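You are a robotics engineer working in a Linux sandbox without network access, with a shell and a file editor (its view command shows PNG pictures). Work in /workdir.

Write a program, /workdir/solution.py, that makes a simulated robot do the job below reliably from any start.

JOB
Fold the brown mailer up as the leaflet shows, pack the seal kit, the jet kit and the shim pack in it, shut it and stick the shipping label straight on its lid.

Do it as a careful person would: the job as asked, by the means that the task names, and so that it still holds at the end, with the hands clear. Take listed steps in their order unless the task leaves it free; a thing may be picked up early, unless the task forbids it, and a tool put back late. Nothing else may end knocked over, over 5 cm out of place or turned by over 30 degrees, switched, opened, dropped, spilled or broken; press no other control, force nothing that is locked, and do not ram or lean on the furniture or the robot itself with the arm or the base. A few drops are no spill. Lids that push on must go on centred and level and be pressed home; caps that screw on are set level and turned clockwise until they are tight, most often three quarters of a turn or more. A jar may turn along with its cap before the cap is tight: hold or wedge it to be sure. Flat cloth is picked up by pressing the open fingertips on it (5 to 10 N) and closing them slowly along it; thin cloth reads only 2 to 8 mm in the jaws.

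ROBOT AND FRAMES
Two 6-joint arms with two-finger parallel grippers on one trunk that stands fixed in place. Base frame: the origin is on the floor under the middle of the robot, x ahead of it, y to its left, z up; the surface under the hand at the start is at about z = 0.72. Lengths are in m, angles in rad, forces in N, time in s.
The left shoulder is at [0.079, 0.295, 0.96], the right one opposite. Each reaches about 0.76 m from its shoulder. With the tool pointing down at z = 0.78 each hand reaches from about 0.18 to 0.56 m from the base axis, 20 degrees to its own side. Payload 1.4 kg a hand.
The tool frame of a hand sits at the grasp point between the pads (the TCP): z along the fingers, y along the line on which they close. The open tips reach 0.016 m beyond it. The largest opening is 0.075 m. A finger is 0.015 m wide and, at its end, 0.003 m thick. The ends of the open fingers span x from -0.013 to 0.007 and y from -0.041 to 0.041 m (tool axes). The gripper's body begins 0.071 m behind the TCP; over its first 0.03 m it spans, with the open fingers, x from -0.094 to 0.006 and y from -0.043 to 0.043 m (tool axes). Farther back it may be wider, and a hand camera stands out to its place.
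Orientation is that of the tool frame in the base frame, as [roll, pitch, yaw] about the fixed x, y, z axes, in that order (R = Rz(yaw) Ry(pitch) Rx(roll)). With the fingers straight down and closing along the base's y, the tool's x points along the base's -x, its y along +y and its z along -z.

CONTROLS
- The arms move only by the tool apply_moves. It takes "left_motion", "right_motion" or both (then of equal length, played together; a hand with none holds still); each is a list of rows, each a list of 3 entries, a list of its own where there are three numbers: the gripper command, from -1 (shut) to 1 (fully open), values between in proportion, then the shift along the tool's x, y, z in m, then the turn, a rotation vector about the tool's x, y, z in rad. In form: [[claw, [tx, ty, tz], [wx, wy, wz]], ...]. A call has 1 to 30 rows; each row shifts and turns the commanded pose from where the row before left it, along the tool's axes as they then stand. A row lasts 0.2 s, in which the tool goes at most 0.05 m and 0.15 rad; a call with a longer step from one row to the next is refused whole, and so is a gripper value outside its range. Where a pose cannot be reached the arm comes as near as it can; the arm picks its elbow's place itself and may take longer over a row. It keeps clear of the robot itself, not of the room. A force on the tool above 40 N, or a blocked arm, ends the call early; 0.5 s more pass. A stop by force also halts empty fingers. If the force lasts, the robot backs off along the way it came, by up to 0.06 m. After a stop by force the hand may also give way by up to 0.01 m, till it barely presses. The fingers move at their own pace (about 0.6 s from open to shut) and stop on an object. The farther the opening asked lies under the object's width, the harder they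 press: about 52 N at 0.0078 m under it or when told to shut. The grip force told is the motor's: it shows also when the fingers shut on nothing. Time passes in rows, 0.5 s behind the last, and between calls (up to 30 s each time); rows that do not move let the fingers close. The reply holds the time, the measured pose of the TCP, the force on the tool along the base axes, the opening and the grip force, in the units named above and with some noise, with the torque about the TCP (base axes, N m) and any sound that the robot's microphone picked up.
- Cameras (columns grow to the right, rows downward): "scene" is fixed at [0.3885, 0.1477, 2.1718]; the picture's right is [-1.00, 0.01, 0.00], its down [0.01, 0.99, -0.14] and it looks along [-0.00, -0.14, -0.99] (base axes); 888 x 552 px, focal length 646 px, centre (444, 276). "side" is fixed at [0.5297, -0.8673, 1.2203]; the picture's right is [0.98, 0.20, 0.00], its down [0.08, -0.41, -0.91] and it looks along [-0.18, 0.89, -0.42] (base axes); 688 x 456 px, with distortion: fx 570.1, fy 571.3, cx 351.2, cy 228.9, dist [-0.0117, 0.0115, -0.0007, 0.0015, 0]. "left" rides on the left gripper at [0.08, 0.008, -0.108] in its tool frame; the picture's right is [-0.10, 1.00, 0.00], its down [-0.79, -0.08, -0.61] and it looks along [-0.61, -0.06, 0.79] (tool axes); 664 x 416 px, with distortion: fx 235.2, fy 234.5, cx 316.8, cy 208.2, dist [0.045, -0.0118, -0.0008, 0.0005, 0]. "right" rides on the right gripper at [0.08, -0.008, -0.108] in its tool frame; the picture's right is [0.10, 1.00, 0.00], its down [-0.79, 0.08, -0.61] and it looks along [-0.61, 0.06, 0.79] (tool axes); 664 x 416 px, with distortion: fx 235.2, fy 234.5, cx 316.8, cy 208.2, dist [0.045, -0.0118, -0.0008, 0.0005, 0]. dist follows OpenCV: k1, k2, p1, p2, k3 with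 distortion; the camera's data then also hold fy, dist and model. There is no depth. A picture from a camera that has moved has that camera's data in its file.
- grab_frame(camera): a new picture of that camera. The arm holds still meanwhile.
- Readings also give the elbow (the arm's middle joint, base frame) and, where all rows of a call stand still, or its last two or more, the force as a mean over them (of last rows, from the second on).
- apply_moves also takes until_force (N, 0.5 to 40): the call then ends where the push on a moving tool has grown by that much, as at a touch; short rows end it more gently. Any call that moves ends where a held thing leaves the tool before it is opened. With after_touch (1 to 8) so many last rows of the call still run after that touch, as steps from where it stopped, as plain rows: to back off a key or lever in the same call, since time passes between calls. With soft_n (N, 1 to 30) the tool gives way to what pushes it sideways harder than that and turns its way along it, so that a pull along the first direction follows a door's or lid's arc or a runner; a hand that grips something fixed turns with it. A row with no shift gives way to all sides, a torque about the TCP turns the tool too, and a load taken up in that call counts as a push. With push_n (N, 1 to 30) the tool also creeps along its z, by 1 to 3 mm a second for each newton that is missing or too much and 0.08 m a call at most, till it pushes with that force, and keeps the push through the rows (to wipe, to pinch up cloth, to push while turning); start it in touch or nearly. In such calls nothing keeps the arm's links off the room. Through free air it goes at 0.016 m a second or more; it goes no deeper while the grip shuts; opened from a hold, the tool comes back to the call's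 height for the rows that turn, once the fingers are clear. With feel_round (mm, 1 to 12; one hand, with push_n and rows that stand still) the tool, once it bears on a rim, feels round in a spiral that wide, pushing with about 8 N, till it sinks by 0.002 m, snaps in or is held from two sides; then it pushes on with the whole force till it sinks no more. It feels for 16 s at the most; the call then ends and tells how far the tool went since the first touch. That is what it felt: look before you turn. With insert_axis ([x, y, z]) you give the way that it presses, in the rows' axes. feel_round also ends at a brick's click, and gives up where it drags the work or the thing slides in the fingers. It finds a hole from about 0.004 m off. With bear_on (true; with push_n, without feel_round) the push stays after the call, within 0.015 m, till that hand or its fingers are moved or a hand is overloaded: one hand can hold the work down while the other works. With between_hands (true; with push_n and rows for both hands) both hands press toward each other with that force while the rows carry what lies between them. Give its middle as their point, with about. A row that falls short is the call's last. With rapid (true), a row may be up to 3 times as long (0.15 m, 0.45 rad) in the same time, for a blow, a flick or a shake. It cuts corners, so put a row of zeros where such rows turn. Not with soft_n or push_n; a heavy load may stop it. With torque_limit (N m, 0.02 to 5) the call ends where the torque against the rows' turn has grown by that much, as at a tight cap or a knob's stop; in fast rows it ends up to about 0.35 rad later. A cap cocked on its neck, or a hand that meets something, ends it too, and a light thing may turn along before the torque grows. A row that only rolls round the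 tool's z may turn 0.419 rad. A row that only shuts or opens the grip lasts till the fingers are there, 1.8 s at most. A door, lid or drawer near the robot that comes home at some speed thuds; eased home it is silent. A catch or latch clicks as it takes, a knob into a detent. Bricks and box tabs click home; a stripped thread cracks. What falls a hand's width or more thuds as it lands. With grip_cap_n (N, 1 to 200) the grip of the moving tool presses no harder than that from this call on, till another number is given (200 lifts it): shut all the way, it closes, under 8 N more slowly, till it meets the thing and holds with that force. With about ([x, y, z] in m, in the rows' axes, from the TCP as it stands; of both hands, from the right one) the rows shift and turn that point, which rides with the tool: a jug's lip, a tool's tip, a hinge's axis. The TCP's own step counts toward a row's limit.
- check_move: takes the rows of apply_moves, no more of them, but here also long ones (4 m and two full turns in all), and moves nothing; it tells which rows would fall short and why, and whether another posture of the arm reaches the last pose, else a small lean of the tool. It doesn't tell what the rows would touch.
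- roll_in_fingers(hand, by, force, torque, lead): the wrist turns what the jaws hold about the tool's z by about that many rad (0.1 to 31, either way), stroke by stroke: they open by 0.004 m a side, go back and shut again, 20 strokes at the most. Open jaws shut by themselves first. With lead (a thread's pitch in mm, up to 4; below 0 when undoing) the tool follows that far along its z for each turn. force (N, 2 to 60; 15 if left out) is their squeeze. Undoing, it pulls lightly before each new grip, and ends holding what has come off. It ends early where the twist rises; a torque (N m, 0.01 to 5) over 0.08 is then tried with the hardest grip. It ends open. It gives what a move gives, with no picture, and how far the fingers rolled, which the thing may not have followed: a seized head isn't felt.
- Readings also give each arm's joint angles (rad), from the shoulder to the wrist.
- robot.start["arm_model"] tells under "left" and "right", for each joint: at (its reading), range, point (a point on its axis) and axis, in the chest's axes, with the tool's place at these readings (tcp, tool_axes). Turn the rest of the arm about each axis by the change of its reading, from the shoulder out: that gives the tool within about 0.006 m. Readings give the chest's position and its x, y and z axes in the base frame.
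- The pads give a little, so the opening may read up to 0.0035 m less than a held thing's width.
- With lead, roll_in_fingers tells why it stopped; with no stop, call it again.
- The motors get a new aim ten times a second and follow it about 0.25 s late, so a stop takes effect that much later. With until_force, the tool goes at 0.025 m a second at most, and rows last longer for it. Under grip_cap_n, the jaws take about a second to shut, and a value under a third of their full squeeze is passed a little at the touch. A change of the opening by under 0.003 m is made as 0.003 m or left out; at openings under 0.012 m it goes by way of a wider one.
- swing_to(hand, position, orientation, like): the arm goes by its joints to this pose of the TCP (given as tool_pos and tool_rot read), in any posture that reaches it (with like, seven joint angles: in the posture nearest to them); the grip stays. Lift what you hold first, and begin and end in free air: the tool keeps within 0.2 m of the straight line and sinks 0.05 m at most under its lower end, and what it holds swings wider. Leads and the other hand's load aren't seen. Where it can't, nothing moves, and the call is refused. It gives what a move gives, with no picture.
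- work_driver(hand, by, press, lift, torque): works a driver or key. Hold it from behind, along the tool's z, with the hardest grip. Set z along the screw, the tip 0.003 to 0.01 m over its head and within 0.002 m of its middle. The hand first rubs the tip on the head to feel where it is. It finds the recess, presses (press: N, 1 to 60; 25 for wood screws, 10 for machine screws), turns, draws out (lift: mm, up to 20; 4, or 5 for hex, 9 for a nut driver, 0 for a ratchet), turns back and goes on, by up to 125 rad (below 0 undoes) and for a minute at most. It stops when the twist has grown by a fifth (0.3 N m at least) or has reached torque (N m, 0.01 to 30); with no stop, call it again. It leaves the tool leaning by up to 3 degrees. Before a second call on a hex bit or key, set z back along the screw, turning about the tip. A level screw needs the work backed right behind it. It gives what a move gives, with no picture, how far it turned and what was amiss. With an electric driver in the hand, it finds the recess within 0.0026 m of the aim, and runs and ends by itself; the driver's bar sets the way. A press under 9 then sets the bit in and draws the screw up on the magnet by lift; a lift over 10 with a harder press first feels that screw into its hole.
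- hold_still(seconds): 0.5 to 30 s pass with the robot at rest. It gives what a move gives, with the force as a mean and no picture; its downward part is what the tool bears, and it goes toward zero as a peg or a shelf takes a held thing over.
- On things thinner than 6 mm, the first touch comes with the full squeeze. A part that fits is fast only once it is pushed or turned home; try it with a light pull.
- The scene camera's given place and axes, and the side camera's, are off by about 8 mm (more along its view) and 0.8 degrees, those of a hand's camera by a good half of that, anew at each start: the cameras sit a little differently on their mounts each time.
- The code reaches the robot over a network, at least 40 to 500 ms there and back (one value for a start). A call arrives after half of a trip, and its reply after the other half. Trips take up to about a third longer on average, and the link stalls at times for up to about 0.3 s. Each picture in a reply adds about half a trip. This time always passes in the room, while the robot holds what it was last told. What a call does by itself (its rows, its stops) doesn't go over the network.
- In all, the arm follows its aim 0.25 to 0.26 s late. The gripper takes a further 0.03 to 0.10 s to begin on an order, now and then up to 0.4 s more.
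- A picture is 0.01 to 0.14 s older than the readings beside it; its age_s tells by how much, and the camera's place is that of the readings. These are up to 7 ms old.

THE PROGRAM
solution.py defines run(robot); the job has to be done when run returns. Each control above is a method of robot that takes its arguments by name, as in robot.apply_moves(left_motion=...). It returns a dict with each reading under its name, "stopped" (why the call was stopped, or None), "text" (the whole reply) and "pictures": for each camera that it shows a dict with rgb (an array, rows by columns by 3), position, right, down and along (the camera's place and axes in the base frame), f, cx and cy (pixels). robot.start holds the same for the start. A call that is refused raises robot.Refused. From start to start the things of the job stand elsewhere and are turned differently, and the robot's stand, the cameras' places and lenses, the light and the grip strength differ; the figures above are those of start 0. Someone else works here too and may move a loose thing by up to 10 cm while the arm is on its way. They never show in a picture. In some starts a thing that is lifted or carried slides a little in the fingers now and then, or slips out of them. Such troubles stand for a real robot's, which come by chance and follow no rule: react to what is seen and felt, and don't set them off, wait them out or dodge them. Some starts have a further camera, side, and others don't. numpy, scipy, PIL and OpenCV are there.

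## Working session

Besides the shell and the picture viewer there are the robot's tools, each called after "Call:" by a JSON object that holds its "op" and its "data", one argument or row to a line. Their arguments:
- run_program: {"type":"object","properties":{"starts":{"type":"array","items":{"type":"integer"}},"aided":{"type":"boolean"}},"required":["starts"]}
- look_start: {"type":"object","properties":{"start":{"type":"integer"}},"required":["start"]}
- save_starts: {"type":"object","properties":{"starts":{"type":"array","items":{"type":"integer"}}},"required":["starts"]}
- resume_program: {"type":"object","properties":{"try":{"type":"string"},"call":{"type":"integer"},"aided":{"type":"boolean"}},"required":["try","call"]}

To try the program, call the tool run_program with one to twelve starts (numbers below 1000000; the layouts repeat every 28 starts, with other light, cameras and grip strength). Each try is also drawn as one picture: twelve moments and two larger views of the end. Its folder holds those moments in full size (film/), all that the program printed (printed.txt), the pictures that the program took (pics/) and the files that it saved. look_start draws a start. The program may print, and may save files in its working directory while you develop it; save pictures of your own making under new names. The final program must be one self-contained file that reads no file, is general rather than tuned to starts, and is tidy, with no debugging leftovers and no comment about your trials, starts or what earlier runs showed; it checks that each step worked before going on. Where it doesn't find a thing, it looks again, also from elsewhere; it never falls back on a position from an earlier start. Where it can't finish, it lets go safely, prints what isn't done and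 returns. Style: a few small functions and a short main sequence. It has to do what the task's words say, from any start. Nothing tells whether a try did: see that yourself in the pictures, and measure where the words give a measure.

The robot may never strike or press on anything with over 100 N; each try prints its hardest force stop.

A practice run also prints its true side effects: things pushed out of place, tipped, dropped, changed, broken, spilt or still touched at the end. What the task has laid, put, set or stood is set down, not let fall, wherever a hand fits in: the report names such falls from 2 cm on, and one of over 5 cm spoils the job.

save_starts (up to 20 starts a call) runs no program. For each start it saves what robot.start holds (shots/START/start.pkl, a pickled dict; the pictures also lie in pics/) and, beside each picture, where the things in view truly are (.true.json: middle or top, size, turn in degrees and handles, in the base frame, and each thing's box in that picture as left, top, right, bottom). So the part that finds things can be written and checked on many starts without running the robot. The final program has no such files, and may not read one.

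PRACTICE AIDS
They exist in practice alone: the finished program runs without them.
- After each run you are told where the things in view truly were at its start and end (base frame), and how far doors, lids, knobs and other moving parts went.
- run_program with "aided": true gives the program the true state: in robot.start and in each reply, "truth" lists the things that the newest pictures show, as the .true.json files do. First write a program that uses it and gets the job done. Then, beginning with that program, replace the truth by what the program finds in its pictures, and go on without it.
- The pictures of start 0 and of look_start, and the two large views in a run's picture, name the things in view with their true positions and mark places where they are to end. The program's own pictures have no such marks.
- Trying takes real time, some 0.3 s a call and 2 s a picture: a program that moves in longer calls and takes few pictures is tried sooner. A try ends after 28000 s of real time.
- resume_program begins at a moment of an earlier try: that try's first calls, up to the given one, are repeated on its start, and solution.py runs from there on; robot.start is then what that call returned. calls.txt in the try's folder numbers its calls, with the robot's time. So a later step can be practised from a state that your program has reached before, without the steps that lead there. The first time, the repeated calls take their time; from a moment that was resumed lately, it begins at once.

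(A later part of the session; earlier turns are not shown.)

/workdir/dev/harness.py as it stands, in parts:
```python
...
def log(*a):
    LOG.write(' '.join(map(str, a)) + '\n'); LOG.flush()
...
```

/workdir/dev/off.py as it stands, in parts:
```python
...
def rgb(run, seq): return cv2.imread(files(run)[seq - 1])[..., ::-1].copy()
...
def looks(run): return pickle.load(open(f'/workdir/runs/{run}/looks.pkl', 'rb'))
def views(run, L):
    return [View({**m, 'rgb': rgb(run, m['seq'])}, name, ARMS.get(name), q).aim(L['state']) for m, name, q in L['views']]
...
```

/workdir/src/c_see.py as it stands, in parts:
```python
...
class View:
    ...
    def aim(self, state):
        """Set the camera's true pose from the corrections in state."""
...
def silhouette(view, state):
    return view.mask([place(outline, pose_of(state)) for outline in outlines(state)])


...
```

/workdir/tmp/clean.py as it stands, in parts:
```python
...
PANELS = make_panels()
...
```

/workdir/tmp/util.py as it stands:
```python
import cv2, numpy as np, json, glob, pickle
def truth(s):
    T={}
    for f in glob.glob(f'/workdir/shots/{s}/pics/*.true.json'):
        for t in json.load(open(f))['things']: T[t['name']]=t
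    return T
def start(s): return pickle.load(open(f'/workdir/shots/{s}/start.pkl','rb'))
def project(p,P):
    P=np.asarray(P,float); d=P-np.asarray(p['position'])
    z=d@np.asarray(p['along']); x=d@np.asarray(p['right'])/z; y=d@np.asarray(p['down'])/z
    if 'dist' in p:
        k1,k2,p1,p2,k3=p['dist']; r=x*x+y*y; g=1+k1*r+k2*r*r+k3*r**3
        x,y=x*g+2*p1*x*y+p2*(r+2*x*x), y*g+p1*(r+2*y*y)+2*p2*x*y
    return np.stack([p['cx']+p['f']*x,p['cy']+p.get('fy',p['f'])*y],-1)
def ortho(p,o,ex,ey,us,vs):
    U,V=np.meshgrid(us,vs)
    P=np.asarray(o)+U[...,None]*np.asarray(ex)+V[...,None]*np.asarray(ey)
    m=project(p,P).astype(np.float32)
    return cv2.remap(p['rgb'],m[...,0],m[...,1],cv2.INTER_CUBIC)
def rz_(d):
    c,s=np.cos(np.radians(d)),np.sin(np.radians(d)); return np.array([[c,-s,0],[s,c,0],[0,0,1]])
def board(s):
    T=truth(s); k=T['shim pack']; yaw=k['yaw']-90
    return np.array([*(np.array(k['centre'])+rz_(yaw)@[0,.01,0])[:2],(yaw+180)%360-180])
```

```bash
cd /workdir; cat src/e_bot.py src/h_finish.py
```

```text
# ---------------------------------------------------------------- the robot

POSE_SPREAD = {'x': .02, 'y': .02, 'yaw': 4}


def spread_of(name, sigmas):
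    return {(name, i): sigma for i, sigma in enumerate(sigmas)}


def angles(name, low, high):
    return [{name: angle} for angle in range(low, high + 1, 5)]


class Bot:
    """The robot, and what it knows: state holds the mailer's pose, its creases' angles and the cameras' corrections."""

    def __init__(self, robot):
        self.robot, self.reply = robot, robot.start
        self.arms = {s: Arm(robot.start, name) for s, name in HAND.items()}
        self.state = {'x': .33, 'y': 0, 'yaw': SQUARE, **dict.fromkeys(PANELS, 0)}
        self.things = {}                    # the poses of the board, the kits and the label
        self.table = self.line = self.board_home = None
        self.busy, self.last = 1, {}        # the hand that moved last, and where each was last sent
        self.clicks = 0                     # how many have been heard

    @property
    def pose(self):
        return pose_of(self.state)

    def go(self, ways, poses=(), **options):
        """Move the hands through their waypoints together. These are in the mailer's frame, or in the hand's of poses."""
        self.busy = next(iter(ways))
        self.play({s: [way.seen_from(dict(poses).get(s, self.pose)) for way in ways[s]] for s in ways}, options)

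    def play(self, ways, options):
        """The same in the base frame. It goes on after a stop that only tells that card slid out from between open fingers."""
        plans = {s: self.arms[s].plan(ways[s]) for s in ways}
        n = max(map(len, plans.values()))
        plans = {s: plan + plan[-1:] * (n - len(plan)) for s, plan in plans.items()}
        self.last.update({s: ways[s][-1:] for s in ways})
        for i in range(0, n, 30):
            rows = {HAND[s] + '_motion': self.arms[s].rows(plan[i:i + 30]) for s, plan in plans.items()}
            self.reply = self.robot.apply_moves(**rows, **options)
            self.clicks += self.reply['text'].count('click')
            if self.reply['stopped'] or 'short' in self.reply['text']:
                reason = self.reply['stopped'] or 'a move fell short'
                self.stay()
                slip = re.search(r'row (\d+) \((\w+) hand\): the held thing left', reason)
                rest = slip and {**self.last, **{s: ways[s][plans[s][min(i + int(slip[1]), n - 1)][-1]:] for s in ways}}
                if slip and rest[1 if slip[2] == 'right' else -1][0].gap:
                    return self.play(rest, options)
                raise Upset(reason)

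    def stay(self):
        """A stop changes both arms' commands: tell them to stay just where they are, so that these are known again."""
        for arm in self.arms.values():
            position, orientation, joints = (self.reply[f'{arm.name}_{key}'] for key in ('tool_pos', 'tool_rot', 'joint angles'))
            arm.reset(self.reply)
            with suppress(self.robot.Refused):
                self.reply = self.robot.swing_to(hand=arm.name, position=position, orientation=orientation, like=joints)

    def move(self, s, ways, pose=None, cap=None):
        """Move one hand; cap limits its squeeze from here on."""
        self.go({s: ways}, {} if pose is None else {s: pose}, **({'grip_cap_n': cap} if cap else {}))

    def reaches(self, s, way):
        way = way.seen_from(self.pose)
        return self.arms[s].solve(way.tip, way.R, self.arms[s].q, 1) is not None

    def can(self, s, ways, pose):
        """Whether the hand could go through these waypoints."""
        arm = self.arms[s]
        try:
            plan = arm.plan([replace(way, give=2).seen_from(pose) for way in ways])
        except Upset:
            return False
        commands = [arm.told] + [row[1] for row in plan[::-(len(plan) // 30 + 1)][::-1]]
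        rows = [[2 * arm.gap / OPEN - 1] + [part.tolist() for part in arm.step(*pair)] for pair in zip(commands, commands[1:])]
        return 'short' not in self.robot.check_move(**{HAND[s] + '_motion': rows})['text']

    def width(self, s):
        return self.reply[HAND[s] + '_grip_width']

    def felt(self, s, finger=None):
        """Where the readings put the fingertips, or the finger on that side, in the mailer's frame."""
        arm, (origin, axes) = self.arms[s], frame(self.pose)
        tip, R = arm.tip(arm.read(self.reply))
        tip, y = axes.T @ (tip - origin), axes.T @ R[:, 1]
        return tip if finger is None else tip + y * np.sign(y @ finger) * self.width(s) / 2

    def here(self, s, shift=(0, 0, 0), pose=None, **options):
        """A waypoint where the hand was last sent, without its push."""
        arm, (origin, axes) = self.arms[s], frame(self.pose if pose is None else pose)
        tip, R = arm.tip(arm.q)
        return at(axes.T @ (tip - origin) + shift, axes.T @ R, **{'gap': arm.gap, **options})

    def rise(self, s, z=.14, pose=None):
        """Waypoints that ease the hand's push and lift it to at least this height."""
        here = self.here(s, pose=pose, rows=2, give=FREE)
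        return [here] * bool(self.arms[s].force.any()) + [here.shifted(Z * max(z - here.tip[2], 0), rows=1)]

    def back_off(self):
        """Let go of everything, draw the fingers out the way they point and lift both hands."""
        for s in self.busy, -self.busy:
            here = self.here(s, rows=3, give=FREE)
            opened = replace(here, gap=min(1.5 * self.width(s) + .02, OPEN))
            with suppress(Upset):
                self.move(s, [here, opened, opened.shifted(-.07 * here.R[:, 2], pace=.015)], cap=200)
            with suppress(Upset):
                self.move(s, self.rise(s, .17))

    def view(self, s=None):
        """A new picture from that hand's camera, or from the scene camera."""
        name, arm = HAND.get(s, 'scene'), self.arms.get(s)
        picture = self.robot.grab_frame(camera=name)['pictures'][name]
        return View(picture, name, arm, arm and arm.read(self.reply)).aim(self.state)

    def travel(self, spots):
        """Take the hands to these waypoints of the base frame, keeping as high as the start or the end."""
        ways = {s: self.rise(s, spot.tip[2], WORLD) for s, spot in spots.items()}
        for s, spot in spots.items():
            spot = replace(spot, give=FREE)
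            ways[s] += [spot.shifted((ways[s][-1].tip - spot.tip) * Z), replace(spot, rows=2)]
        self.go(ways, dict.fromkeys(spots, WORLD))

    def stand_back(self, sides, x, y, z=.17):
        """Take these hands to where their cameras see that place from either side."""
        self.travel({s: at((np.clip(x, .31, .43), np.clip(y - s * .22, -.33, .33), z), rz(SQUARE) @ along(s, 35, 0, 10), .05)
                     for s in sides})

    def look(self, *choices, sides=(1, -1)):
        """Stand back and measure the mailer's pose, and the creases in choices (each a list of ways they may stand)."""
        for ahead, z, span in (0, .17, .12), (-.03, .22, .25):
            self.stand_back(sides, self.state['x'] + ahead, self.state['y'], z)
            state = track([self.view()] + [self.view(s) for s in sides], self.state, choices, span)
            if state:
                self.state = state
                return
        raise GiveUp('the mailer is not to be seen')

    def until(self, done, act, choices, what, tries=3):
        """Act and look, till the look shows that it is done."""
        for _ in range(tries):
            if done():
                return
            try:
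                act()
            except Upset:
                self.back_off()
            self.look(*choices)
            if self.state['base']:
                self.move(1, [at((.165, .02, z), across(1, 10, 10), 0, pace=pace) for z, pace in ((.12, .035), (.004, .008), (.12, .02))])
                self.look(*choices)
        if not done():
            raise GiveUp(what)


def track(views, state, choices, span):
    """The state that fits these pictures, the first of them the scene camera's; None if the mailer isn't in them."""
    def score(guess):
        return sum(likeness(view, guess) for view in views) - .1 * sum(abs(guess[name] - state[name]) for name in PANELS)

    def choose(guess):
        for choice in choices:
            guess = max(({**guess, **folds} for folds in choice), key=score)
        return guess

    def settle(guess):
        pose, _ = search(views[0], views[0].card, outlines(guess), expected, span, expected[2] + np.arange(-30, 31, 3), border=3)
        guess, _ = fit(views, {**guess, **dict(zip(POSE_SPREAD, pose))}, POSE_SPREAD, (12, 8, 5))
        return fit(views, choose(choose(guess)), {**POSE_SPREAD, **loose, **creases}, (8, 5, 3, 3))

    expected, creases = pose_of(state), {name: 8 for choice in choices for name in choice[0]}
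    loose = {key: sigma for view in views for key, sigma in spread_of(view.name, [.0007] * 3 + [.15] * 3).items()}
    guesses = [{**state, 'base': 0}, choose({**state, 'base': 0})]
    if 20 < guesses[1]['back wall'] < 60:
        guesses.append({**guesses[1], 'base': guesses[1]['back wall']})
    new, agreeing = max(map(settle, guesses), key=lambda result: score(result[0]))
    return {key: state[key] if key in loose else new[key] for key in state} if sum(agreeing) > 40 else None


def likeness(view, state):
    """How much card, less how much table, the model covers in a picture; card counts less where a panel's shade is uneven."""
    card, shade = view.aim(state).card[::2, ::2], view.shade[::2, ::2]
    numbers = np.zeros(card.shape, np.uint8)
    panels = sorted((place(outline, pose_of(state)) for outline in outlines(state)), key=lambda p: -np.linalg.norm(p.mean(0) - view.eye))
    for i, panel in enumerate(panels):
        cv2.fillPoly(numbers, [np.round(view.project(panel) * 8).astype(np.int32)], i + 1, cv2.LINE_8, 4)
    covered = numbers > 0
    card, shade, numbers = card[covered], shade[covered], numbers[covered]
    weight = np.maximum(card, 0)
    means = np.bincount(numbers, weight * shade) / (np.bincount(numbers, weight) + 1e-6)
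    return (card - weight * np.minimum(((shade - means[numbers]) / .5) ** 2, 1)).sum()
# ---------------------------------------------------------------- packing, shutting, labelling

SLOTS = {'seal kit': .054, 'jet kit': -.055, 'shim pack': 0}
GATE = (-.25, -.02, .12)                    # the way to and from the box leads round its left wing


def kit_grip(bot, kit):
    """How the left hand is to stand at this kit, in the kit's frame."""
    pose = bot.things[kit]
    ray = pose[:2] - shoulder(-1)
    bearing = np.degrees(np.arctan2(ray[1], ray[0])) - pose[2]
    direction = bearing - 10 + wrap(10 - bearing, 180)
    for tilt in 0, 8, 16, 24:
        for way in direction, direction + 180:
            R = heading(way, 32, tilt * np.sign(wrap(bearing - way)))
            if bot.can(-1, [at((0, 0, .12), R), at(rz(bearing) @ (.012, 0, .015), R)], pose):
                return R
    raise GiveUp(f'the {kit} is out of reach')


def fetch_kit(bot, kit):
    """Pick the kit up; gives the hand's waypoint at it."""
    gap = KITS[kit][1] + .022
    bot.move(-1, bot.rise(-1, .12) + [at(GATE, across(1, 0, 32), gap)])
    R = kit_grip(bot, kit)
    bot.move(-1, [at((0, 0, .115), R, gap), at((0, 0, .115), R, gap, rows=2)], bot.things[kit])
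    on_board = cv2.pointPolygonTest(place(BOARD[0], bot.things['board'])[:, :2].astype(np.float32), bot.things[kit][:2], False) > 0
    seen = find_kit(bot.view(-1), kit, bot.things[kit], .03, PLANK * on_board)
    if seen is None or np.linalg.norm(seen[:2] - bot.things[kit][:2]) > .025:
        raise Upset(f'the {kit} is not where it was')
    bot.things[kit] = np.array([*seen[:2], bot.things[kit][2] + wrap(seen[2] - bot.things[kit][2], 180)])
    down = at((0, 0, PLANK * on_board + .004), R, gap, pace=.01)
    bot.move(-1, [down.shifted(.03 * Z, pace=.02), down.shifted(.03 * Z, rows=2), down, replace(down, rows=3),
                  replace(down, gap=0, rows=6)], bot.things[kit], cap=15)
    if abs(bot.width(-1) - KITS[kit][1]) > .008:
        raise Upset(f'missed the {kit}')
    return down


def stow_kit(bot, kit, down):
    u, gap = SLOTS[kit], KITS[kit][1] + .007
    R, z = across(1, -12 * np.sign(u), 32), .012 if u else .016
    bot.move(-1, [down.shifted(.03 * Z, gap=0, pace=.015), down.shifted(.1 * Z, gap=0, pace=.035)], bot.things[kit])
    bot.move(-1, [at(GATE, R, 0), at((u, -.003, .105), R, 0), at((u, -.003, .105), R, 0, rows=2)])
    bot.move(-1, [at((u, -.003, .035), R, 0, pace=.02), at((u, -.003, z), R, 0, pace=.008), at((u, -.003, z), R, 0, rows=2),
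                  at((u, -.003, z), R, gap, rows=4)])
    bot.move(-1, [at((u, -.003, .04), R, gap, pace=.015), at((u, -.003, .11), R, gap), at((-.17, -.003, .12), R, gap)], cap=200)


def packed(bot, kit):
    """Whether the kit, as last seen, lies in the box."""
    u, v, _ = rz(-bot.state['yaw']) @ (bot.things[kit] - bot.pose)
    return abs(u) < .085 and abs(v) < .045


def pack(bot):
    survey(bot, *KITS)
    for kit in KITS:
        def act():
            try:
                stow_kit(bot, kit, fetch_kit(bot, kit))
            except Upset:
                if abs(bot.width(-1) - KITS[kit][1]) < .008 and not bot.arms[-1].gap:
                    bot.move(-1, [bot.here(-1, (0, 0, .02 - bot.here(-1).tip[2]), pace=.01)])
                bot.back_off()
            survey(bot, *KITS)

        bot.until(lambda: packed(bot, kit), act, [], f'the {kit} does not go in', 4)


def tuck_grip(bot, s, angle=0, gap=0, r=.044, u=.012, **options):
    return pinch('tuck', {**bot.state, 'back wall': 90, 'tuck': angle}, s * u, .2515 + r,
                 -V * cos(40) - s * U * sin(40), V * sin(40) - s * U * cos(40), gap, **options)


def take_tuck(bot, s):
    """Hold the upright lid by its tuck flap, and press the box down by it."""
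    opened = tuck_grip(bot, s, 0, .045)
    bot.move(s, bot.rise(s, .16) + [at((s * .16, 0, .26), opened.R, .045), tuck_grip(bot, s, 0, .045, .085, .045), replace(opened, rows=4),
                                    replace(opened, rows=2), tuck_grip(bot, s, rows=4), tuck_grip(bot, s, force=-8 * Z)], cap=200)
    if not .001 < bot.width(s) < .007:
        raise Upset('missed the tuck flap')


def leave_tuck(bot, s):
    bot.move(s, [tuck_grip(bot, s, rows=2), tuck_grip(bot, s, 0, .045, rows=3), tuck_grip(bot, s, 0, .045, .085, .055),
                 at((s * .2, 0, .24), along(s, 50), .05)])


def fold_wing(bot, s):
    """Sweep the wing forward with one finger, then squeeze it against the lid so that it stays folded."""
    name = HAND[s] + ' wing'

    def finger(u, v, gap=.052, z=.142, **options):
        return at((s * u, v, z), along(s, 57), gap, -V, **options)

    def arc(a):
        return finger(.0915 + .046 * cos(a) + .003 * sin(a), .0615 - .046 * sin(a) + .005 * cos(a),
                      force=-3 * (V * cos(a) + s * U * sin(a)), pace=.012)

    def squeeze(gap, u=.06, **options):
        return finger(u, np.interp(gap, [.03, .045, OPEN], [.064, .069, .074]) - gap, gap, **options)

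    def act():
        take_tuck(bot, -s)
        bot.move(s, [finger(.18, 0, z=.19), finger(.18, .078, z=.175), finger(.14, .078)])
        bot.move(s, [arc(a) for a in (0, 20, 40, 60, 75, 90)])
        bot.move(s, [squeeze(.045, .064, force=2 * (V - s * U), pace=.01), squeeze(.045, .064, force=2 * (V - s * U))])
        bot.move(s, [squeeze(gap) for gap in np.linspace(.04, .02, 5)] + [squeeze(.02, rows=4)])
        if bot.width(s) > .04:
            raise Upset('the wing is wedged between the fingers')
        bot.move(s, [squeeze(.02, rows=40)])     # the crease takes its set slowly
        bot.move(s, [squeeze(gap) for gap in (.037, .047, .06, OPEN, OPEN)] + [squeeze(OPEN, .08, z=.195, pace=.015), squeeze(OPEN, .17, z=.195)])
        bot.state[name] = 87
        leave_tuck(bot, -s)

    bot.until(lambda: bot.state[name] > 77, act, [angles(name, 0, 110), angles('lid', -20, 20)], f'the {name} does not fold')


def on_tuck(lid, tuck, r=.046, bend=0., lean=45, gap=0, height=0, **options):
    """A right finger on the tuck flap, r from its crease. It loads the lid's crease with bend (N m)."""
    normal, a = np.interp(tuck, [55, 100], [0, .23]) / r, lid + tuck
    tangent = (bend - normal * (.119 * cos(tuck) + r)) / (.119 * sin(tuck))
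    tip = on_panel('tuck', {'back wall': 90, 'lid': lid, 'tuck': tuck}, .012, .2515 + r, -HALF - height)
    return at(tip, along(1, 20, lean), gap, V, **options,
              force=normal * (-V * cos(a) - Z * sin(a)) + tangent * (Z * cos(a) - V * sin(a)))


def on_lid_back(lid, force=0, height=0, **options):
    return at(on_panel('lid', {'back wall': 90, 'lid': lid}, -.02, .1846, -HALF) + height * Z, along(-1, 45, -8), 0,
              force=-force * (Z * sin(lid) + V * cos(lid)), **options)


def bend_tuck(bot):
    """Turn the tuck flap over and let go, so that it stays half folded."""
    def act():
        take_tuck(bot, 1)
        bot.state['tuck'] = 53
        bot.move(1, [tuck_grip(bot, 1, a, force=-4 * Z) for a in np.linspace(0, 75, 6)])
        bot.move(1, [on_tuck(2, 82, .044, .24, 72, .016, rows=2), on_tuck(5, 96, .044, .24, 58, .03)])
        bot.move(1, [on_tuck(0, 70, .044, .1, 55, .03, pace=.012), on_tuck(0, 50, .05, 0, 45, .03), on_tuck(0, 50, .1, 0, 45, .03)])

    bot.until(lambda: bot.state['tuck'] > 40, act, [angles('tuck', 0, 70), angles('lid', -10, 20)], 'the tuck flap does not fold')


def lower_lid(bot):
    """Push on the tuck flap beside its crease, till the lid is half down and its wings are inside the walls."""
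    lid, tuck = bot.state['lid'], min(bot.state['tuck'], 55)
    over = on_tuck(lid, tuck, .02, lean=28, height=.04)
    bot.move(1, bot.rise(1, over.tip[2] + .02) + [over.shifted(.02 * Z), over, replace(over, rows=2),
                                                  on_tuck(lid, tuck, .02, lean=28, height=.002, pace=.01)])
    bot.move(1, [on_tuck(a, 75, .02, .3, 30 + a / 3, pace=.008) for a in [*np.linspace(min(lid + 4, 47), 47, 4), 47]])
    bot.state.update({'lid': 45, 'tuck': 75})
    bot.look(angles('lid', 0, 55), sides=(-1,))
    bot.state['tuck'] = 55
    if bot.state['lid'] < 36:
        raise Upset('the lid does not go down')


def shut_lid(bot):
    """The right hand leads the tuck flap in behind the front wall while the left hand presses the lid down."""
    def front(height=0, force=0, **options):
        return at((.035, -.035, LID_TOP + height), along(1, 25, 20), 0, force=-force * Z, **options)

    def act():
        lower_lid(bot)
        bot.move(-1, [on_lid_back(45, rows=3).shifted((-.12, .02, .08)), on_lid_back(45, 0, .04), on_lid_back(45, 0, .008, pace=.015),
                      on_lid_back(47, 4, pace=.006)])
        bot.move(1, [on_tuck(45, 55, .02, rows=2), on_tuck(45, 55, .025, height=.015), on_tuck(45, 55, height=.015, rows=2),
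                     on_tuck(45, 55, rows=2)])
        bot.move(1, [on_tuck(lid, tuck, bend=.1, pace=.008) for lid, tuck in ((46, 70), (47, 85), (48, 100), (49, 114), (49, 114))])
        bot.go({1: [on_tuck(58, 113, bend=.2, rows=3), on_tuck(68, 110, bend=.2, rows=3)],
                -1: [on_lid_back(58, 5, rows=3), on_lid_back(68, 6, rows=3)]})
        bot.go({1: [bot.here(1, (0, -.015, .01), rows=2), bot.here(1, (.02, -.03, .06), rows=3)],
                -1: [on_lid_back(75, 8, rows=2), on_lid_back(90, 11, rows=6)]})
        bot.state.update({'lid': 90, 'tuck': 90, 'left wing': 90, 'right wing': 90})
        bot.move(1, [front(.05), front(.005, pace=.012), front(0, 12, rows=4), front(rows=2), front(.08)])
        bot.move(-1, [on_lid_back(90, rows=2), on_lid_back(90, 0, .08)])

    choices = [[{'lid': lid, 'tuck': 55} for lid in range(0, 91, 5)] + [{'lid': lid, 'tuck': 95} for lid in range(70, 91, 5)]]
    bot.until(lambda: bot.state['lid'] > 84 and bot.state['tuck'] > 75, act, choices, 'the lid does not stay shut', 4)


LABEL_SPOT = np.array([.02, 0, 90])         # the label's pose on the lid, as the leaflet shows it


def label_grip(x, z, gap, pitch, yaw, **options):
    return at((x, 0, z), rz(yaw) @ level(pitch), gap, **options)


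def peel_label(bot):
    """Pinch the label where it stands out from the feeder, and lift it off. Gives the fingers' pitch and yaw against it."""
    for tries_left in 1, 0:
        ray = bot.things['label'][:2] - shoulder(1)
        stand = (*bot.things['label'][:2], np.degrees(np.arctan2(ray[1], ray[0])))
        over = at((-.03, 0, FEEDER_TOP + .09), heading(0, np.interp(np.linalg.norm(ray), [.45, .6], [20, 40])), .03)
        bot.move(1, bot.rise(1, .17, stand) + [over, replace(over, rows=2)], stand)
        seen = find_label(bot.view(1), bot.things['label'], .03, 18)
        if seen is not None:
            break
        if not tries_left:
            raise GiveUp('the label is not to be seen')
        survey(bot, 'label')

    def ways(pitch, yaw):
        return [label_grip(x, FEEDER_TOP + z, gap, pitch, yaw, **options) for x, z, gap, options in [
            (-.065, .09, .03, {}), (-.065, .015, .03, {}), (-.033, 0, .03, {'pace': .012}), (-.033, 0, .03, {'rows': 3}),
            (-.033, 0, 0, {'rows': 4}), (-.04, .015, 0, {'pace': .005}), (-.05, .09, 0, {})]]

    grips = sorted(((pitch, yaw) for pitch in (25, 32, 40, 46) for yaw in range(0, -41, -10)), key=lambda g: g[0] - g[1])
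    grip = next((grip for grip in grips if bot.can(1, ways(*grip), seen)), None)
    if grip is None:
        raise GiveUp('the label is out of reach')
    bot.move(1, ways(*grip), seen, cap=200)
    return grip


def on_lid(bot):
    return np.array([*place((*LABEL_SPOT[:2], 0), bot.pose)[:2], bot.state['yaw'] + LABEL_SPOT[2]])


def aim_label(bot, hold):
    """Hold the label over the lid and see how it sits in the fingers. Gives the pose to lead the hand by."""
    target = on_lid(bot)
    bot.move(1, [hold(-.033, .08), hold(-.033, .05), hold(-.033, .05, rows=3)], target)
    seen = find_label(bot.view(), target, .03, 18, LID_TOP + .044)
    if seen is None:
        raise Upset('the label is not in the hand')
    twist = target[2] - seen[2]
    return np.array([*(target + rz(twist) @ (target - seen))[:2], target[2] + twist])


def dab(v, z=0, force=0, u=0, **options):
    return at((LABEL_SPOT[0] + u, v, LID_TOP + z), along(-1, 50, -22, 25), 0, force=-force * Z, **options)


def wipe(v, z=0, force=0, drag=0, **options):
    return at((LABEL_SPOT[0], v, LID_TOP + z), along(1, 25, 0, 45), 0, force=-force * Z - drag * V, **options)


def stick_label(bot):
    """The right hand lays the label on; the left presses it down and holds it while the right slides out and wipes."""
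    def hold(x, z, gap=0, steeper=0, **options):
        return label_grip(x, LID_TOP + z, gap, max(pitch + 8, 36) + steeper, yaw, **options)

    pitch, yaw = peel_label(bot)
    pose = aim_label(bot, hold)
    bot.move(1, [hold(-.03, .025, pace=.008), hold(-.033, .004, pace=.006), hold(-.033, .004, rows=3)], pose)
    bot.move(-1, [dab(.035, .06), dab(.035, .015), dab(.035, pace=.008), dab(.035, 0, 8, rows=3), dab(.035, .01, rows=2),
                  dab(.018, .01), dab(.018, rows=2), dab(.018, 0, 8, rows=3), dab(.018, .01, rows=2),
                  dab(0, .01), dab(0, rows=2), dab(0, 0, 14, rows=3)])
    bot.move(1, [hold(-.033, .006, .01, rows=3), hold(-.055, .006, .01, 4, pace=.005), hold(-.055, .006, .01, 4, rows=3)], pose)
    bot.move(1, [hold(-.07, .006, .01, 12, pace=.01), hold(-.07, .025, .01, 12), hold(-.07, .035, .01, 12).shifted(-.07 * V)], pose)
    bot.move(1, [wipe(-.04, .06).shifted(.07 * U)])
    bot.move(-1, [dab(0, rows=3), dab(0, .02, pace=.01), dab(0, .05, u=-.08), dab(0, .012, u=-.08), dab(0, u=-.08, pace=.008),
                  dab(0, 0, 15, u=-.08)])
    bot.move(1, [wipe(.02, .05), wipe(.035, .015), wipe(.035, pace=.008), wipe(.035, 0, 6), wipe(-.041, 0, 6, 5, pace=.008),
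                 wipe(-.041, 0, 6, 5, rows=2), wipe(-.041, rows=2), wipe(-.041, .06)])
    bot.move(-1, [dab(0, u=-.08, rows=3), dab(0, .08, u=-.15)])
    bot.look(angles('lid', 60, 95))
    seen = find_label(bot.view(), on_lid(bot), .05, 30, LID_TOP)
    if seen is None or not near(seen, on_lid(bot), .015, 8):
        raise GiveUp('the label does not lie straight on the lid')


# ---------------------------------------------------------------- the job

def both_sides(step):
    return lambda bot: [step(bot, s) for s in HAND]


STEPS = [
    ('find the things', size_up),
    ('slide the board out of the way', park_board),
    ('lay the blank square', lambda bot: bring_mailer(bot, np.clip(table_front(bot) + .15, .31, .335))),
    ('crease the inner walls', both_sides(bend_inner_wall)),
    ('fold the back ears', both_sides(fold_back_ear)),
    ('crease the back wall', crease_back_wall),
    ('fold the front wall', fold_front_wall),
    ('fold the front ears', both_sides(fold_front_ear)),
    ('square the blank again', lambda bot: bring_mailer(bot, .395, rolling_y(bot))),
    ('roll the left side', fold_left_side),
    ('roll the right side', fold_right_side),
    ('stand the box ready', bring_box),
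    ('pack the kits', pack),
    ('fold the wings', both_sides(fold_wing)),
    ('crease the tuck flap', bend_tuck),
    ('shut the lid', shut_lid),
    ('stick the label on', stick_label),
    ('put the board back', put_board_back)]


def run(robot):
    bot = Bot(robot)
    for i, (_, step) in enumerate(STEPS):
        try:
            step(bot)
        except (GiveUp, Upset, robot.Refused) as reason:
            bot.back_off()
            print(f'Stopped: {reason}. Not done:', '; '.join(name for name, _ in STEPS[i:]))
            return
```

```bash
cd /workdir; cat dev/trk.py dev/off.py dev/cmp.py dev/harness.py
```

```text
"""re-run the tracker on saved looks: python trk.py RUN_START [indices]"""
from off import *
def err(L, new):
    T = L['truth']; t = T['brown mailer']
    o = [f"err {np.round((pose_of(new)[:2] - t['centre'][:2]) * 1000)}/{wrap(new['yaw'] - t['yaw']):.1f}"]
    for k in dict.fromkeys(k for c in L['choices'] for k in c[0]):
        o.append(f"{''.join(w[0] for w in k.split())} {L['state'][k]:.0f}>{new[k]:.0f}({T[k]['now'] if k in T else 0:.0f}{'?' * (k not in T or T[k]['n'] < L['n'] - 3)})")
    return ' '.join(o)
if __name__ == '__main__':
    run = sys.argv[1]; LL = looks(run)
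    for i in map(int, sys.argv[2:]) if sys.argv[2:] else range(len(LL)):
        L = LL[i]; vs = views(run, L); t = time.time(); new = track(vs, L['state'], L['choices'], L['span'])
        print(i, err(L, new) if new else None, f'{time.time() - t:.1f}s')
        overlay(vs, new or L['state'], f'/workdir/tmp/trk{i}.png')
"""offline access to a run's pictures: from off import *"""
import sys, glob, json, pickle, os, time
sys.path.insert(0, '/workdir/tmp')
exec(''.join(open(f).read() for f in sorted(glob.glob('/workdir/src/*.py'))))
import util
def files(run): return [f for f in sorted(glob.glob(f'/workdir/runs/{run}/pics/*.png')) if not os.path.basename(f).startswith('000')]
def rgb(run, seq): return cv2.imread(files(run)[seq - 1])[..., ::-1].copy()
def pic(run, seq):
    f = files(run)[seq - 1]; p = json.load(open(f[:-3] + 'json')); p['rgb'] = rgb(run, seq); return p
ARMS = {n: Arm(util.start(0), n) for n in HAND.values()}
def looks(run): return pickle.load(open(f'/workdir/runs/{run}/looks.pkl', 'rb'))
def views(run, L):
    return [View({**m, 'rgb': rgb(run, m['seq'])}, name, ARMS.get(name), q).aim(L['state']) for m, name, q in L['views']]
def overlay(vs, state, out, scale=1, crop=True):
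    ims = []
    for v in vs:
        v.aim(state); im = np.clip(v.rgb, 0, 255).astype(np.uint8)[..., ::-1].copy()
        P = [v.project(place(o, pose_of(state))) for o in outlines(state)]
        for p in P: cv2.polylines(im, [np.round(p * 16).astype(np.int32)], True, (255, 0, 255), 1, cv2.LINE_AA, 4)
        if v.name == 'scene':
            c = np.concatenate(P).mean(0).astype(int); im = cv2.resize(im[max(c[1] - 104, 0):max(c[1] - 104, 0) + 208, c[0] - 166:c[0] + 166], (664, 416))
        ims.append(im)
    cv2.imwrite(out, cv2.resize(np.hstack(ims), None, fx=scale, fy=scale, interpolation=cv2.INTER_AREA))
"""re-run the tracker on a run's looks and tell where it differs from the logged result: cmp.py RUN_START [every]"""
from trk import *
run=sys.argv[1]; LL=looks(run); n=0
for i,L in list(enumerate(LL))[::int(sys.argv[2])]:
    new=track(views(run,L),L['state'],L['choices'],L['span']); old=L['new']; n+=1
    if not new or not old or np.abs(pose_of(new)-pose_of(old)).dot([1000,1000,2])>3 or max(abs(new[k]-old[k]) for k in PANELS)>4:
        print(run,i,'old',old and err(L,old),'| new',new and err(L,new))
print(run,n,'looks')


# ================================================================ development harness
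import pickle, traceback, time, copy, glob, os, sys
T0 = time.time()
OPT = dict(resume=None, first=None, last=99, then=None, snap=())
LOG = None
SHORT = {'front wall': 'F', 'back wall': 'B', 'lid': 'LID', 'tuck': 'TK'}
def ab(n): return SHORT.get(n, ''.join(w[0] for w in n.split()))
def log(*a):
    LOG.write(' '.join(map(str, a)) + '\n'); LOG.flush()
def mm(x, k=1000): return ','.join(f'{a * k:.0f}' for a in x)
def where():
    fs = [f for f in traceback.extract_stack() if f.filename.endswith('solution.py') and f.lineno < NLINES and f.name not in ('go', 'play', 'travel', 'move', 'run', 'until', '<lambda>', '<listcomp>', '<genexpr>', 'view', 'stand_back')]
    return '/'.join(f.name for f in fs[-2:]) + f':{fs[-1].lineno}' if fs else '-'
class Spy:
    def __init__(s, robot):
        s.r = robot; s.n = 0; s.start = robot.start; s.Refused = robot.Refused; s.T = {}; s.shown = {}; s.npic = 0; s.t = 0; s.last = 0, 0; s.take(robot.start)
    def take(s, r):
        s.t = r.get('time_s', s.t)
        for t in r.get('truth', []):
            n = t['name'].replace('brown mailer ', '').replace('lid wing', 'wing').replace('lid tuck', 'tuck').replace('tuck flap', 'tuck')
            s.T[n] = dict(t, n=s.n)
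    def __getattr__(s, k):
        def f(**a):
            s.n += 1
            try: r = getattr(s.r, k)(**a)
            except s.Refused as e:
                log(s.n, 'REFUSED', k, e); raise
            s.take(r)
            if k == 'grab_frame':
                s.npic += 1
                p = r['pictures'][a['camera']]; p['seq'] = s.npic
            if k == 'check_move' and 'short' in r['text']: log(s.n, 'check', where(), r['text'][:150].replace('\n', ' '))
            if k == 'apply_moves':
                s.last = s.n, r['time_s']
                extra = ' '.join(l for l in r['text'].split('\n') if l and not l.startswith(('left_', 'right_', 'time_s', 'chest', 'left joints', 'right joints', 'truth', 'stops so far', 'stopped in')))[:200]
                if extra or r['stopped']: log(s.n, '!!', where(), (r['stopped'] or '')[:90], extra)
            return r
        return f
    def changes(s, bot):
        o = []
        for n, t in s.T.items():
            if n == 'brown mailer':
                d = rz(-bot.state['yaw']) @ (np.array(t['centre']) - [*bot.pose[:2], TABLE])
                o.insert(0, f"M{mm(d)}/{wrap(t['yaw'] - bot.state['yaw']):.0f}" + (f"/T{t['tilt']}" if t['tilt'] else ''))
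            elif 'now' in t and abs(t['now'] - s.shown.get(n, 0)) > 1.4:
                o.append(f"{ab(n)}={t['now']:.0f}"); s.shown[n] = t['now']
        return ' '.join(o)
_go, _track, _View, _look, _survey = Bot.go, track, View.__init__, Bot.look, survey
def go(bot, ways, poses=(), **options):
    try: _go(bot, ways, poses, **options)
    except Upset as e:
        log(bot.robot.n, 'UPSET', where(), str(e)[:40], bot.robot.changes(bot)); raise
    o = []; origin, axes = frame(bot.pose)
    for s in ways:
        a = bot.arms[s]; p = a.tip(a.read(bot.reply))[0]
        o.append(f"{a.name[0].upper()} {mm(axes.T @ (p - origin))} e{mm(axes.T @ (p - a.tip(a.q)[0]))} F{mm(axes.T @ bot.reply[a.name + '_force'], 1)} w{bot.width(s) * 1000:.0f}" + (' r' + mm(axes.T @ turn_vector(a.tip(a.read(bot.reply))[1] @ a.tip(a.q)[1].T), 57.3) if OPT.get('rot') else ''))
    wh = where()
    if any(k in wh for k in OPT['snap']):
        for c in OPT.get('cams', ['side']):
            try: bot.robot.grab_frame(camera=c); o.append(f'pic{bot.robot.npic}')
            except Exception: pass
    log(bot.robot.n, f'{bot.robot.t:.0f}s', wh, *o, bot.robot.changes(bot))
Bot.go = go
def view_init(v, picture, name, arm=None, q=None):
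    _View(v, picture, name, arm, q); v.meta = ({k: x for k, x in picture.items() if k != 'rgb'}, name, q)
View.__init__ = view_init
LOOKS = []
def track(views, state, choices, span):
    t = time.process_time(); new = _track(views, state, choices, span); spy = BOT.robot
    LOOKS.append(dict(views=[v.meta for v in views], state=dict(state), choices=choices, span=span, new=new, truth=copy.deepcopy(spy.T), n=spy.n, where=where()))
    pickle.dump(LOOKS, open('looks.pkl', 'wb'))
    if new is None: log('   LOOK failed'); return new
    o = [f"{ab(k)} {state[k]:.0f}>{new[k]:.0f}" + (f"({spy.T[k]['now']:.0f}{'?' * (spy.T[k]['n'] < spy.n - 3)})" if k in spy.T else '') for k in dict.fromkeys(k for c in choices for k in c[0])]
    t_ = spy.T.get('brown mailer'); e = ''
    if t_: e = f"err {mm(pose_of(new)[:2] - t_['centre'][:2])}/{wrap(new['yaw'] - t_['yaw']):.1f}"
    log(f"   LOOK#{len(LOOKS) - 1} pic{spy.npic} {mm(pose_of(new)[:2])}/{new['yaw']:.1f} moved {mm((pose_of(new) - pose_of(state))[:2])}/{new['yaw'] - state['yaw']:.1f} {e}", *o, f'cpu {time.process_time() - t:.1f}')
    return new
def look(bot, *a, **k):
    _look(bot, *a, **k); checkpoint(bot, 'c'); log('   ck', bot.robot.last[0])
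Bot.look = look
TRUE = {'board': 'parts order board', 'label': 'shipping label'}
def survey(bot, *names):
    v = _survey(bot, *names); o = []
    for n in names:
        p, t = bot.things[n], bot.robot.T.get(TRUE.get(n, n))
        o.append(f"{n} {mm(p[:2])}/{p[2]:.0f}" + (f" err {mm(p[:2] - t['centre'][:2])}/{wrap(p[2] - t['yaw'], 90):.0f} z{t['centre'][2] - TABLE:.3f} T{t['tilt']}" if t else ''))
    log(f'   SURVEY pic{bot.robot.npic}', *o); return v
for _n in ('find_board', 'find_kit', 'find_label'):
    def _f(*a, _g=globals()[_n], _n=_n, **k):
        r = _g(*a, **k)
        if a[0].arm or _n == 'find_label': log('   ', _n, a[0].name, f'pic{BOT.robot.npic}', None if r is None else f'{mm(r[:2])}/{r[2]:.0f}')
        return r
    globals()[_n] = _f
_Upset = Upset.__init__
def upset_init(e, *a):
    _Upset(e, *a)
    if LOG and 'reach' not in str(a) and 'row' not in str(a): log('   raise', *a, where())
Upset.__init__ = upset_init
STEP = [0]
def checkpoint(bot, name):
    d = {k: v for k, v in vars(bot).items() if k not in ('robot', 'arms', 'reply', 'last')}
    pickle.dump((d, {s: vars(a) for s, a in bot.arms.items()}, {k: v for k, v in bot.reply.items() if k != 'pictures'}, bot.robot.last[0], STEP[0], bot.robot.T), open(f'ck_{name}_{bot.robot.last[1]}.pkl', 'wb'))
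def run(robot):
    global LOG, BOT
    LOG = open('log.txt', 'w'); spy = Spy(robot); first = 0
    if OPT['resume']:
        cks = [pickle.load(open(f, 'rb')) for f in sorted(glob.glob(f"/workdir/runs/*/ck_*_{robot.start['time_s']}.pkl"))]
        d, arms, reply, spy.n, first, spy.T = [c for c in cks if np.allclose(c[2]['left_joint angles'], robot.start['left_joint angles'], atol=.003)][-1]
        spy.last = spy.n, robot.start['time_s']
        bot = Bot.__new__(Bot); vars(bot).update(d, robot=spy, reply=reply, arms={s: Arm.__new__(Arm) for s in arms})
        for s in arms: vars(bot.arms[s]).update(arms[s])
        vars(bot).setdefault('last', {}); vars(bot).setdefault('clicks', 0); vars(bot).setdefault('busy', 1)
    else:
        bot = Bot(spy)
    BOT = bot; first = first if OPT['first'] is None else OPT['first']
    try:
        if OPT['then']: OPT['then'](bot)
        for i, (name, step) in list(enumerate(STEPS))[first:OPT['last'] + 1]:
            STEP[0] = i; log(f'==== {i} {name} call {spy.last[0]} sim {spy.t:.0f} real {time.time() - T0:.0f}')
            if i: checkpoint(bot, f's{i}')
            step(bot)
            if i == 0: log('   CAL', *[f"{n} {np.round(corrections(bot.state, n) * ([1000] * 3 + [1] * 9 + [1000] * 3), 1).tolist()}" for n in ('scene', 'right', 'left')], f'line {bot.line:.3f} front {table_front(bot):.3f}')
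        STEP[0] += 1; checkpoint(bot, f's{STEP[0]}'); log(f'==== END call {spy.n} sim {spy.t:.0f} real {time.time() - T0:.0f}')
        print('done', spy.n, round(spy.t))
    except (GiveUp, Upset, robot.Refused) as e:
        log('==== FAILED', STEP[0], repr(e)); print('FAILED step', STEP[0], str(e)[:100], spy.n, round(spy.t))
        if not OPT.get('stay'): bot.back_off()
    except Exception:
        log(traceback.format_exc()); print(traceback.format_exc()[-400:])
    log('TRUTH', *[f"{ab(n)}={t['now']:.0f}" for n, t in spy.T.items() if 'now' in t])
```

```bash
cd /workdir/dev; python trk.py 081_start8 32; ls ../tmp/trk32.png; python - <<'E'
from off import *
LL=looks('081_start8'); L=LL[32]
print(len(LL), L['where'], {k:round(v) for k,v in L['state'].items() if k in PANELS}, L['choices'][0][:2])
E
```

```text
32 err [-5.  6.]/0.2 l 90>33(91?) t 90>56(88?) 0.8s
../tmp/trk32.png
33 shut_lid/look:695 {'base': 0, 'front wall': 90, 'back wall': 88, 'lid': 90, 'tuck': 90, 'right front ear': 85, 'right back ear': 91, 'right outer wall': 88, 'right wall top': 87, 'right inner wall': 98, 'right wing': 90, 'left front ear': 95, 'left back ear': 90, 'left outer wall': 90, 'left wall top': 84, 'left inner wall': 95, 'left wing': 90} [{'lid': 0, 'tuck': 55}, {'lid': 5, 'tuck': 55}]
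```

View /workdir/tmp/trk32.png

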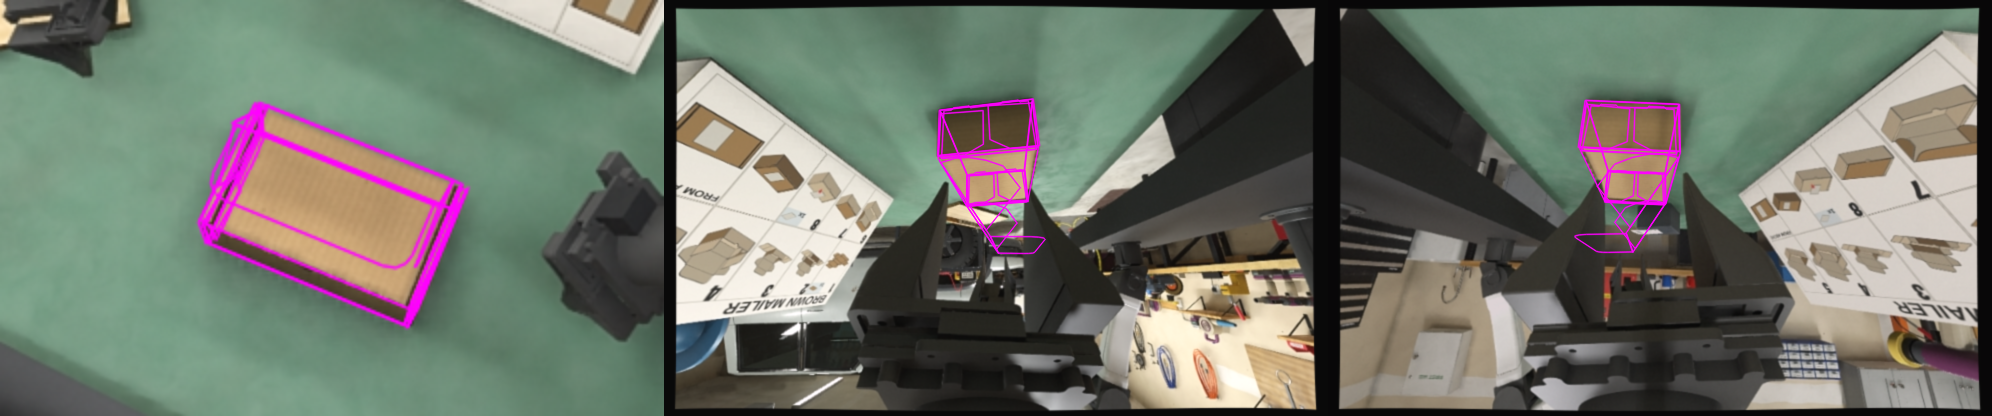

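```bash
cd /workdir/dev; cat > chroma.py <<'E'
from off import *
import matplotlib; matplotlib.use('Agg'); import matplotlib.pyplot as plt
fig,ax=plt.subplots(3,4,figsize=(16,10))
for a,s in zip(ax.flat,(2,4,5,7,8,13,18,23,24,25)):
    run=f'081_start{s}'; LL=looks(run); I=[];O=[]
    for L in LL[3::4]:
        if not L['new']: continue
        for v in views(run,L)[1:]:
            m=silhouette(v.aim(L['new']),L['new']); gb=np.log(v.rgb[...,1]/v.rgb[...,2])
            i=(cv2.erode(m,np.ones((7,7)))>0)&(v.card>.5); o=(cv2.dilate(m,np.ones((15,15)))==0)&(v.card>.5)
            I.append(np.c_[v.tint[i],gb[i],v.shade[i]][::37]);O.append(np.c_[v.tint[o],gb[o],v.shade[o]][::97])
    I=np.vstack(I);O=np.vstack(O)
    a.scatter(O[:,0],O[:,1],s=1,c='k',alpha=.3);a.scatter(I[:,0],I[:,1],s=1,c=I[:,2],cmap='autumn',vmin=3.8,vmax=5.5);a.set_xlim(0,.4);a.set_ylim(-.1,.7);a.set_title(s);a.grid()
plt.tight_layout();plt.savefig('/workdir/tmp/chroma.png',dpi=70)
E
python chroma.py 2>&1 | tail -3
```

```text
    import matplotlib; matplotlib.use('Agg'); import matplotlib.pyplot as plt
    ^^^^^^^^^^^^^^^^^
ModuleNotFoundError: No module named 'matplotlib'
```

```bash
cd /workdir/dev; cat > chroma.py <<'E'
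from off import *
ims=[]
for s in (2,4,5,7,8,13,18,23,24,25):
    run=f'081_start{s}'; LL=looks(run); I=[];O=[]
    for L in LL[3::4]:
        if not L['new']: continue
        for v in views(run,L)[1:]:
            m=silhouette(v.aim(L['new']),L['new']); gb=np.log(v.rgb[...,1]/v.rgb[...,2])
            i=(cv2.erode(m,np.ones((7,7)))>0)&(v.card>.5); o=(cv2.dilate(m,np.ones((15,15)))==0)&(v.card>.5)
            I.append(np.c_[v.tint[i],gb[i],v.shade[i]]);O.append(np.c_[v.tint[o],gb[o],v.shade[o]])
    I=np.vstack(I);O=np.vstack(O)
    h=lambda X:np.log1p(np.histogram2d(X[:,1],X[:,0],bins=(80,50),range=((-.1,.7),(0,.5)))[0][::-1])
    a,b=h(I),h(O); im=np.dstack([b/b.max(),0*a,a/a.max()])*255; im[...,1]=im[...,0]
    im=cv2.resize(im.astype(np.uint8),None,fx=4,fy=4,interpolation=cv2.INTER_NEAREST); im[::40]=90; im[:,::40]=90; im[:,0]=255
    ims.append(im); print(s,np.percentile(I[:,0],[2,50,98]).round(2),np.percentile(I[:,1],[2,50,98]).round(2))
cv2.imwrite('/workdir/tmp/chroma.png',np.vstack([np.hstack(ims[:5]),np.hstack(ims[5:])]))
E
python chroma.py 2>&1 | tail -12
```

```text
2 [0.11 0.16 0.3 ] [0.24 0.29 0.47]
4 [0.11 0.16 0.3 ] [0.24 0.29 0.47]
5 [0.1  0.13 0.27] [0.24 0.28 0.44]
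Traceback (most recent call last):
  File "/workdir/dev/chroma.py", line 4, in <module>
    run=f'081_start{s}'; LL=looks(run); I=[];O=[]
                            ~~~~~^^^^^
  File "/workdir/dev/off.py", line 11, in looks
    def looks(run): return pickle.load(open(f'/workdir/runs/{run}/looks.pkl', 'rb'))
                                       ~~~~^^^^^^^^^^^^^^^^^^^^^^^^^^^^^^^^^^^^^^^^
FileNotFoundError: [Errno 2] No such file or directory: '/workdir/runs/081_start7/looks.pkl'
```

View /workdir/tmp/chroma.png

```text
The path /workdir/tmp/chroma.png does not exist. Please provide a valid path.
```

```bash
cd /workdir/dev; sed -i 's/(2,4,5,7,8,13,18,23,24,25)/(2,4,5,8,13,18,23,24,25,25)/' chroma.py; python chroma.py 2>&1 | tail -12
```

```text
2 [0.11 0.16 0.3 ] [0.24 0.29 0.47]
4 [0.11 0.16 0.3 ] [0.24 0.29 0.47]
5 [0.1  0.13 0.27] [0.24 0.28 0.44]
8 [0.11 0.16 0.28] [0.21 0.28 0.45]
13 [0.12 0.17 0.3 ] [0.22 0.29 0.46]
18 [0.13 0.17 0.26] [0.25 0.28 0.42]
23 [0.13 0.16 0.29] [0.23 0.27 0.45]
24 [0.11 0.16 0.3 ] [0.24 0.29 0.48]
25 [0.1  0.16 0.32] [0.22 0.29 0.5 ]
25 [0.1  0.16 0.32] [0.22 0.29 0.5 ]
```

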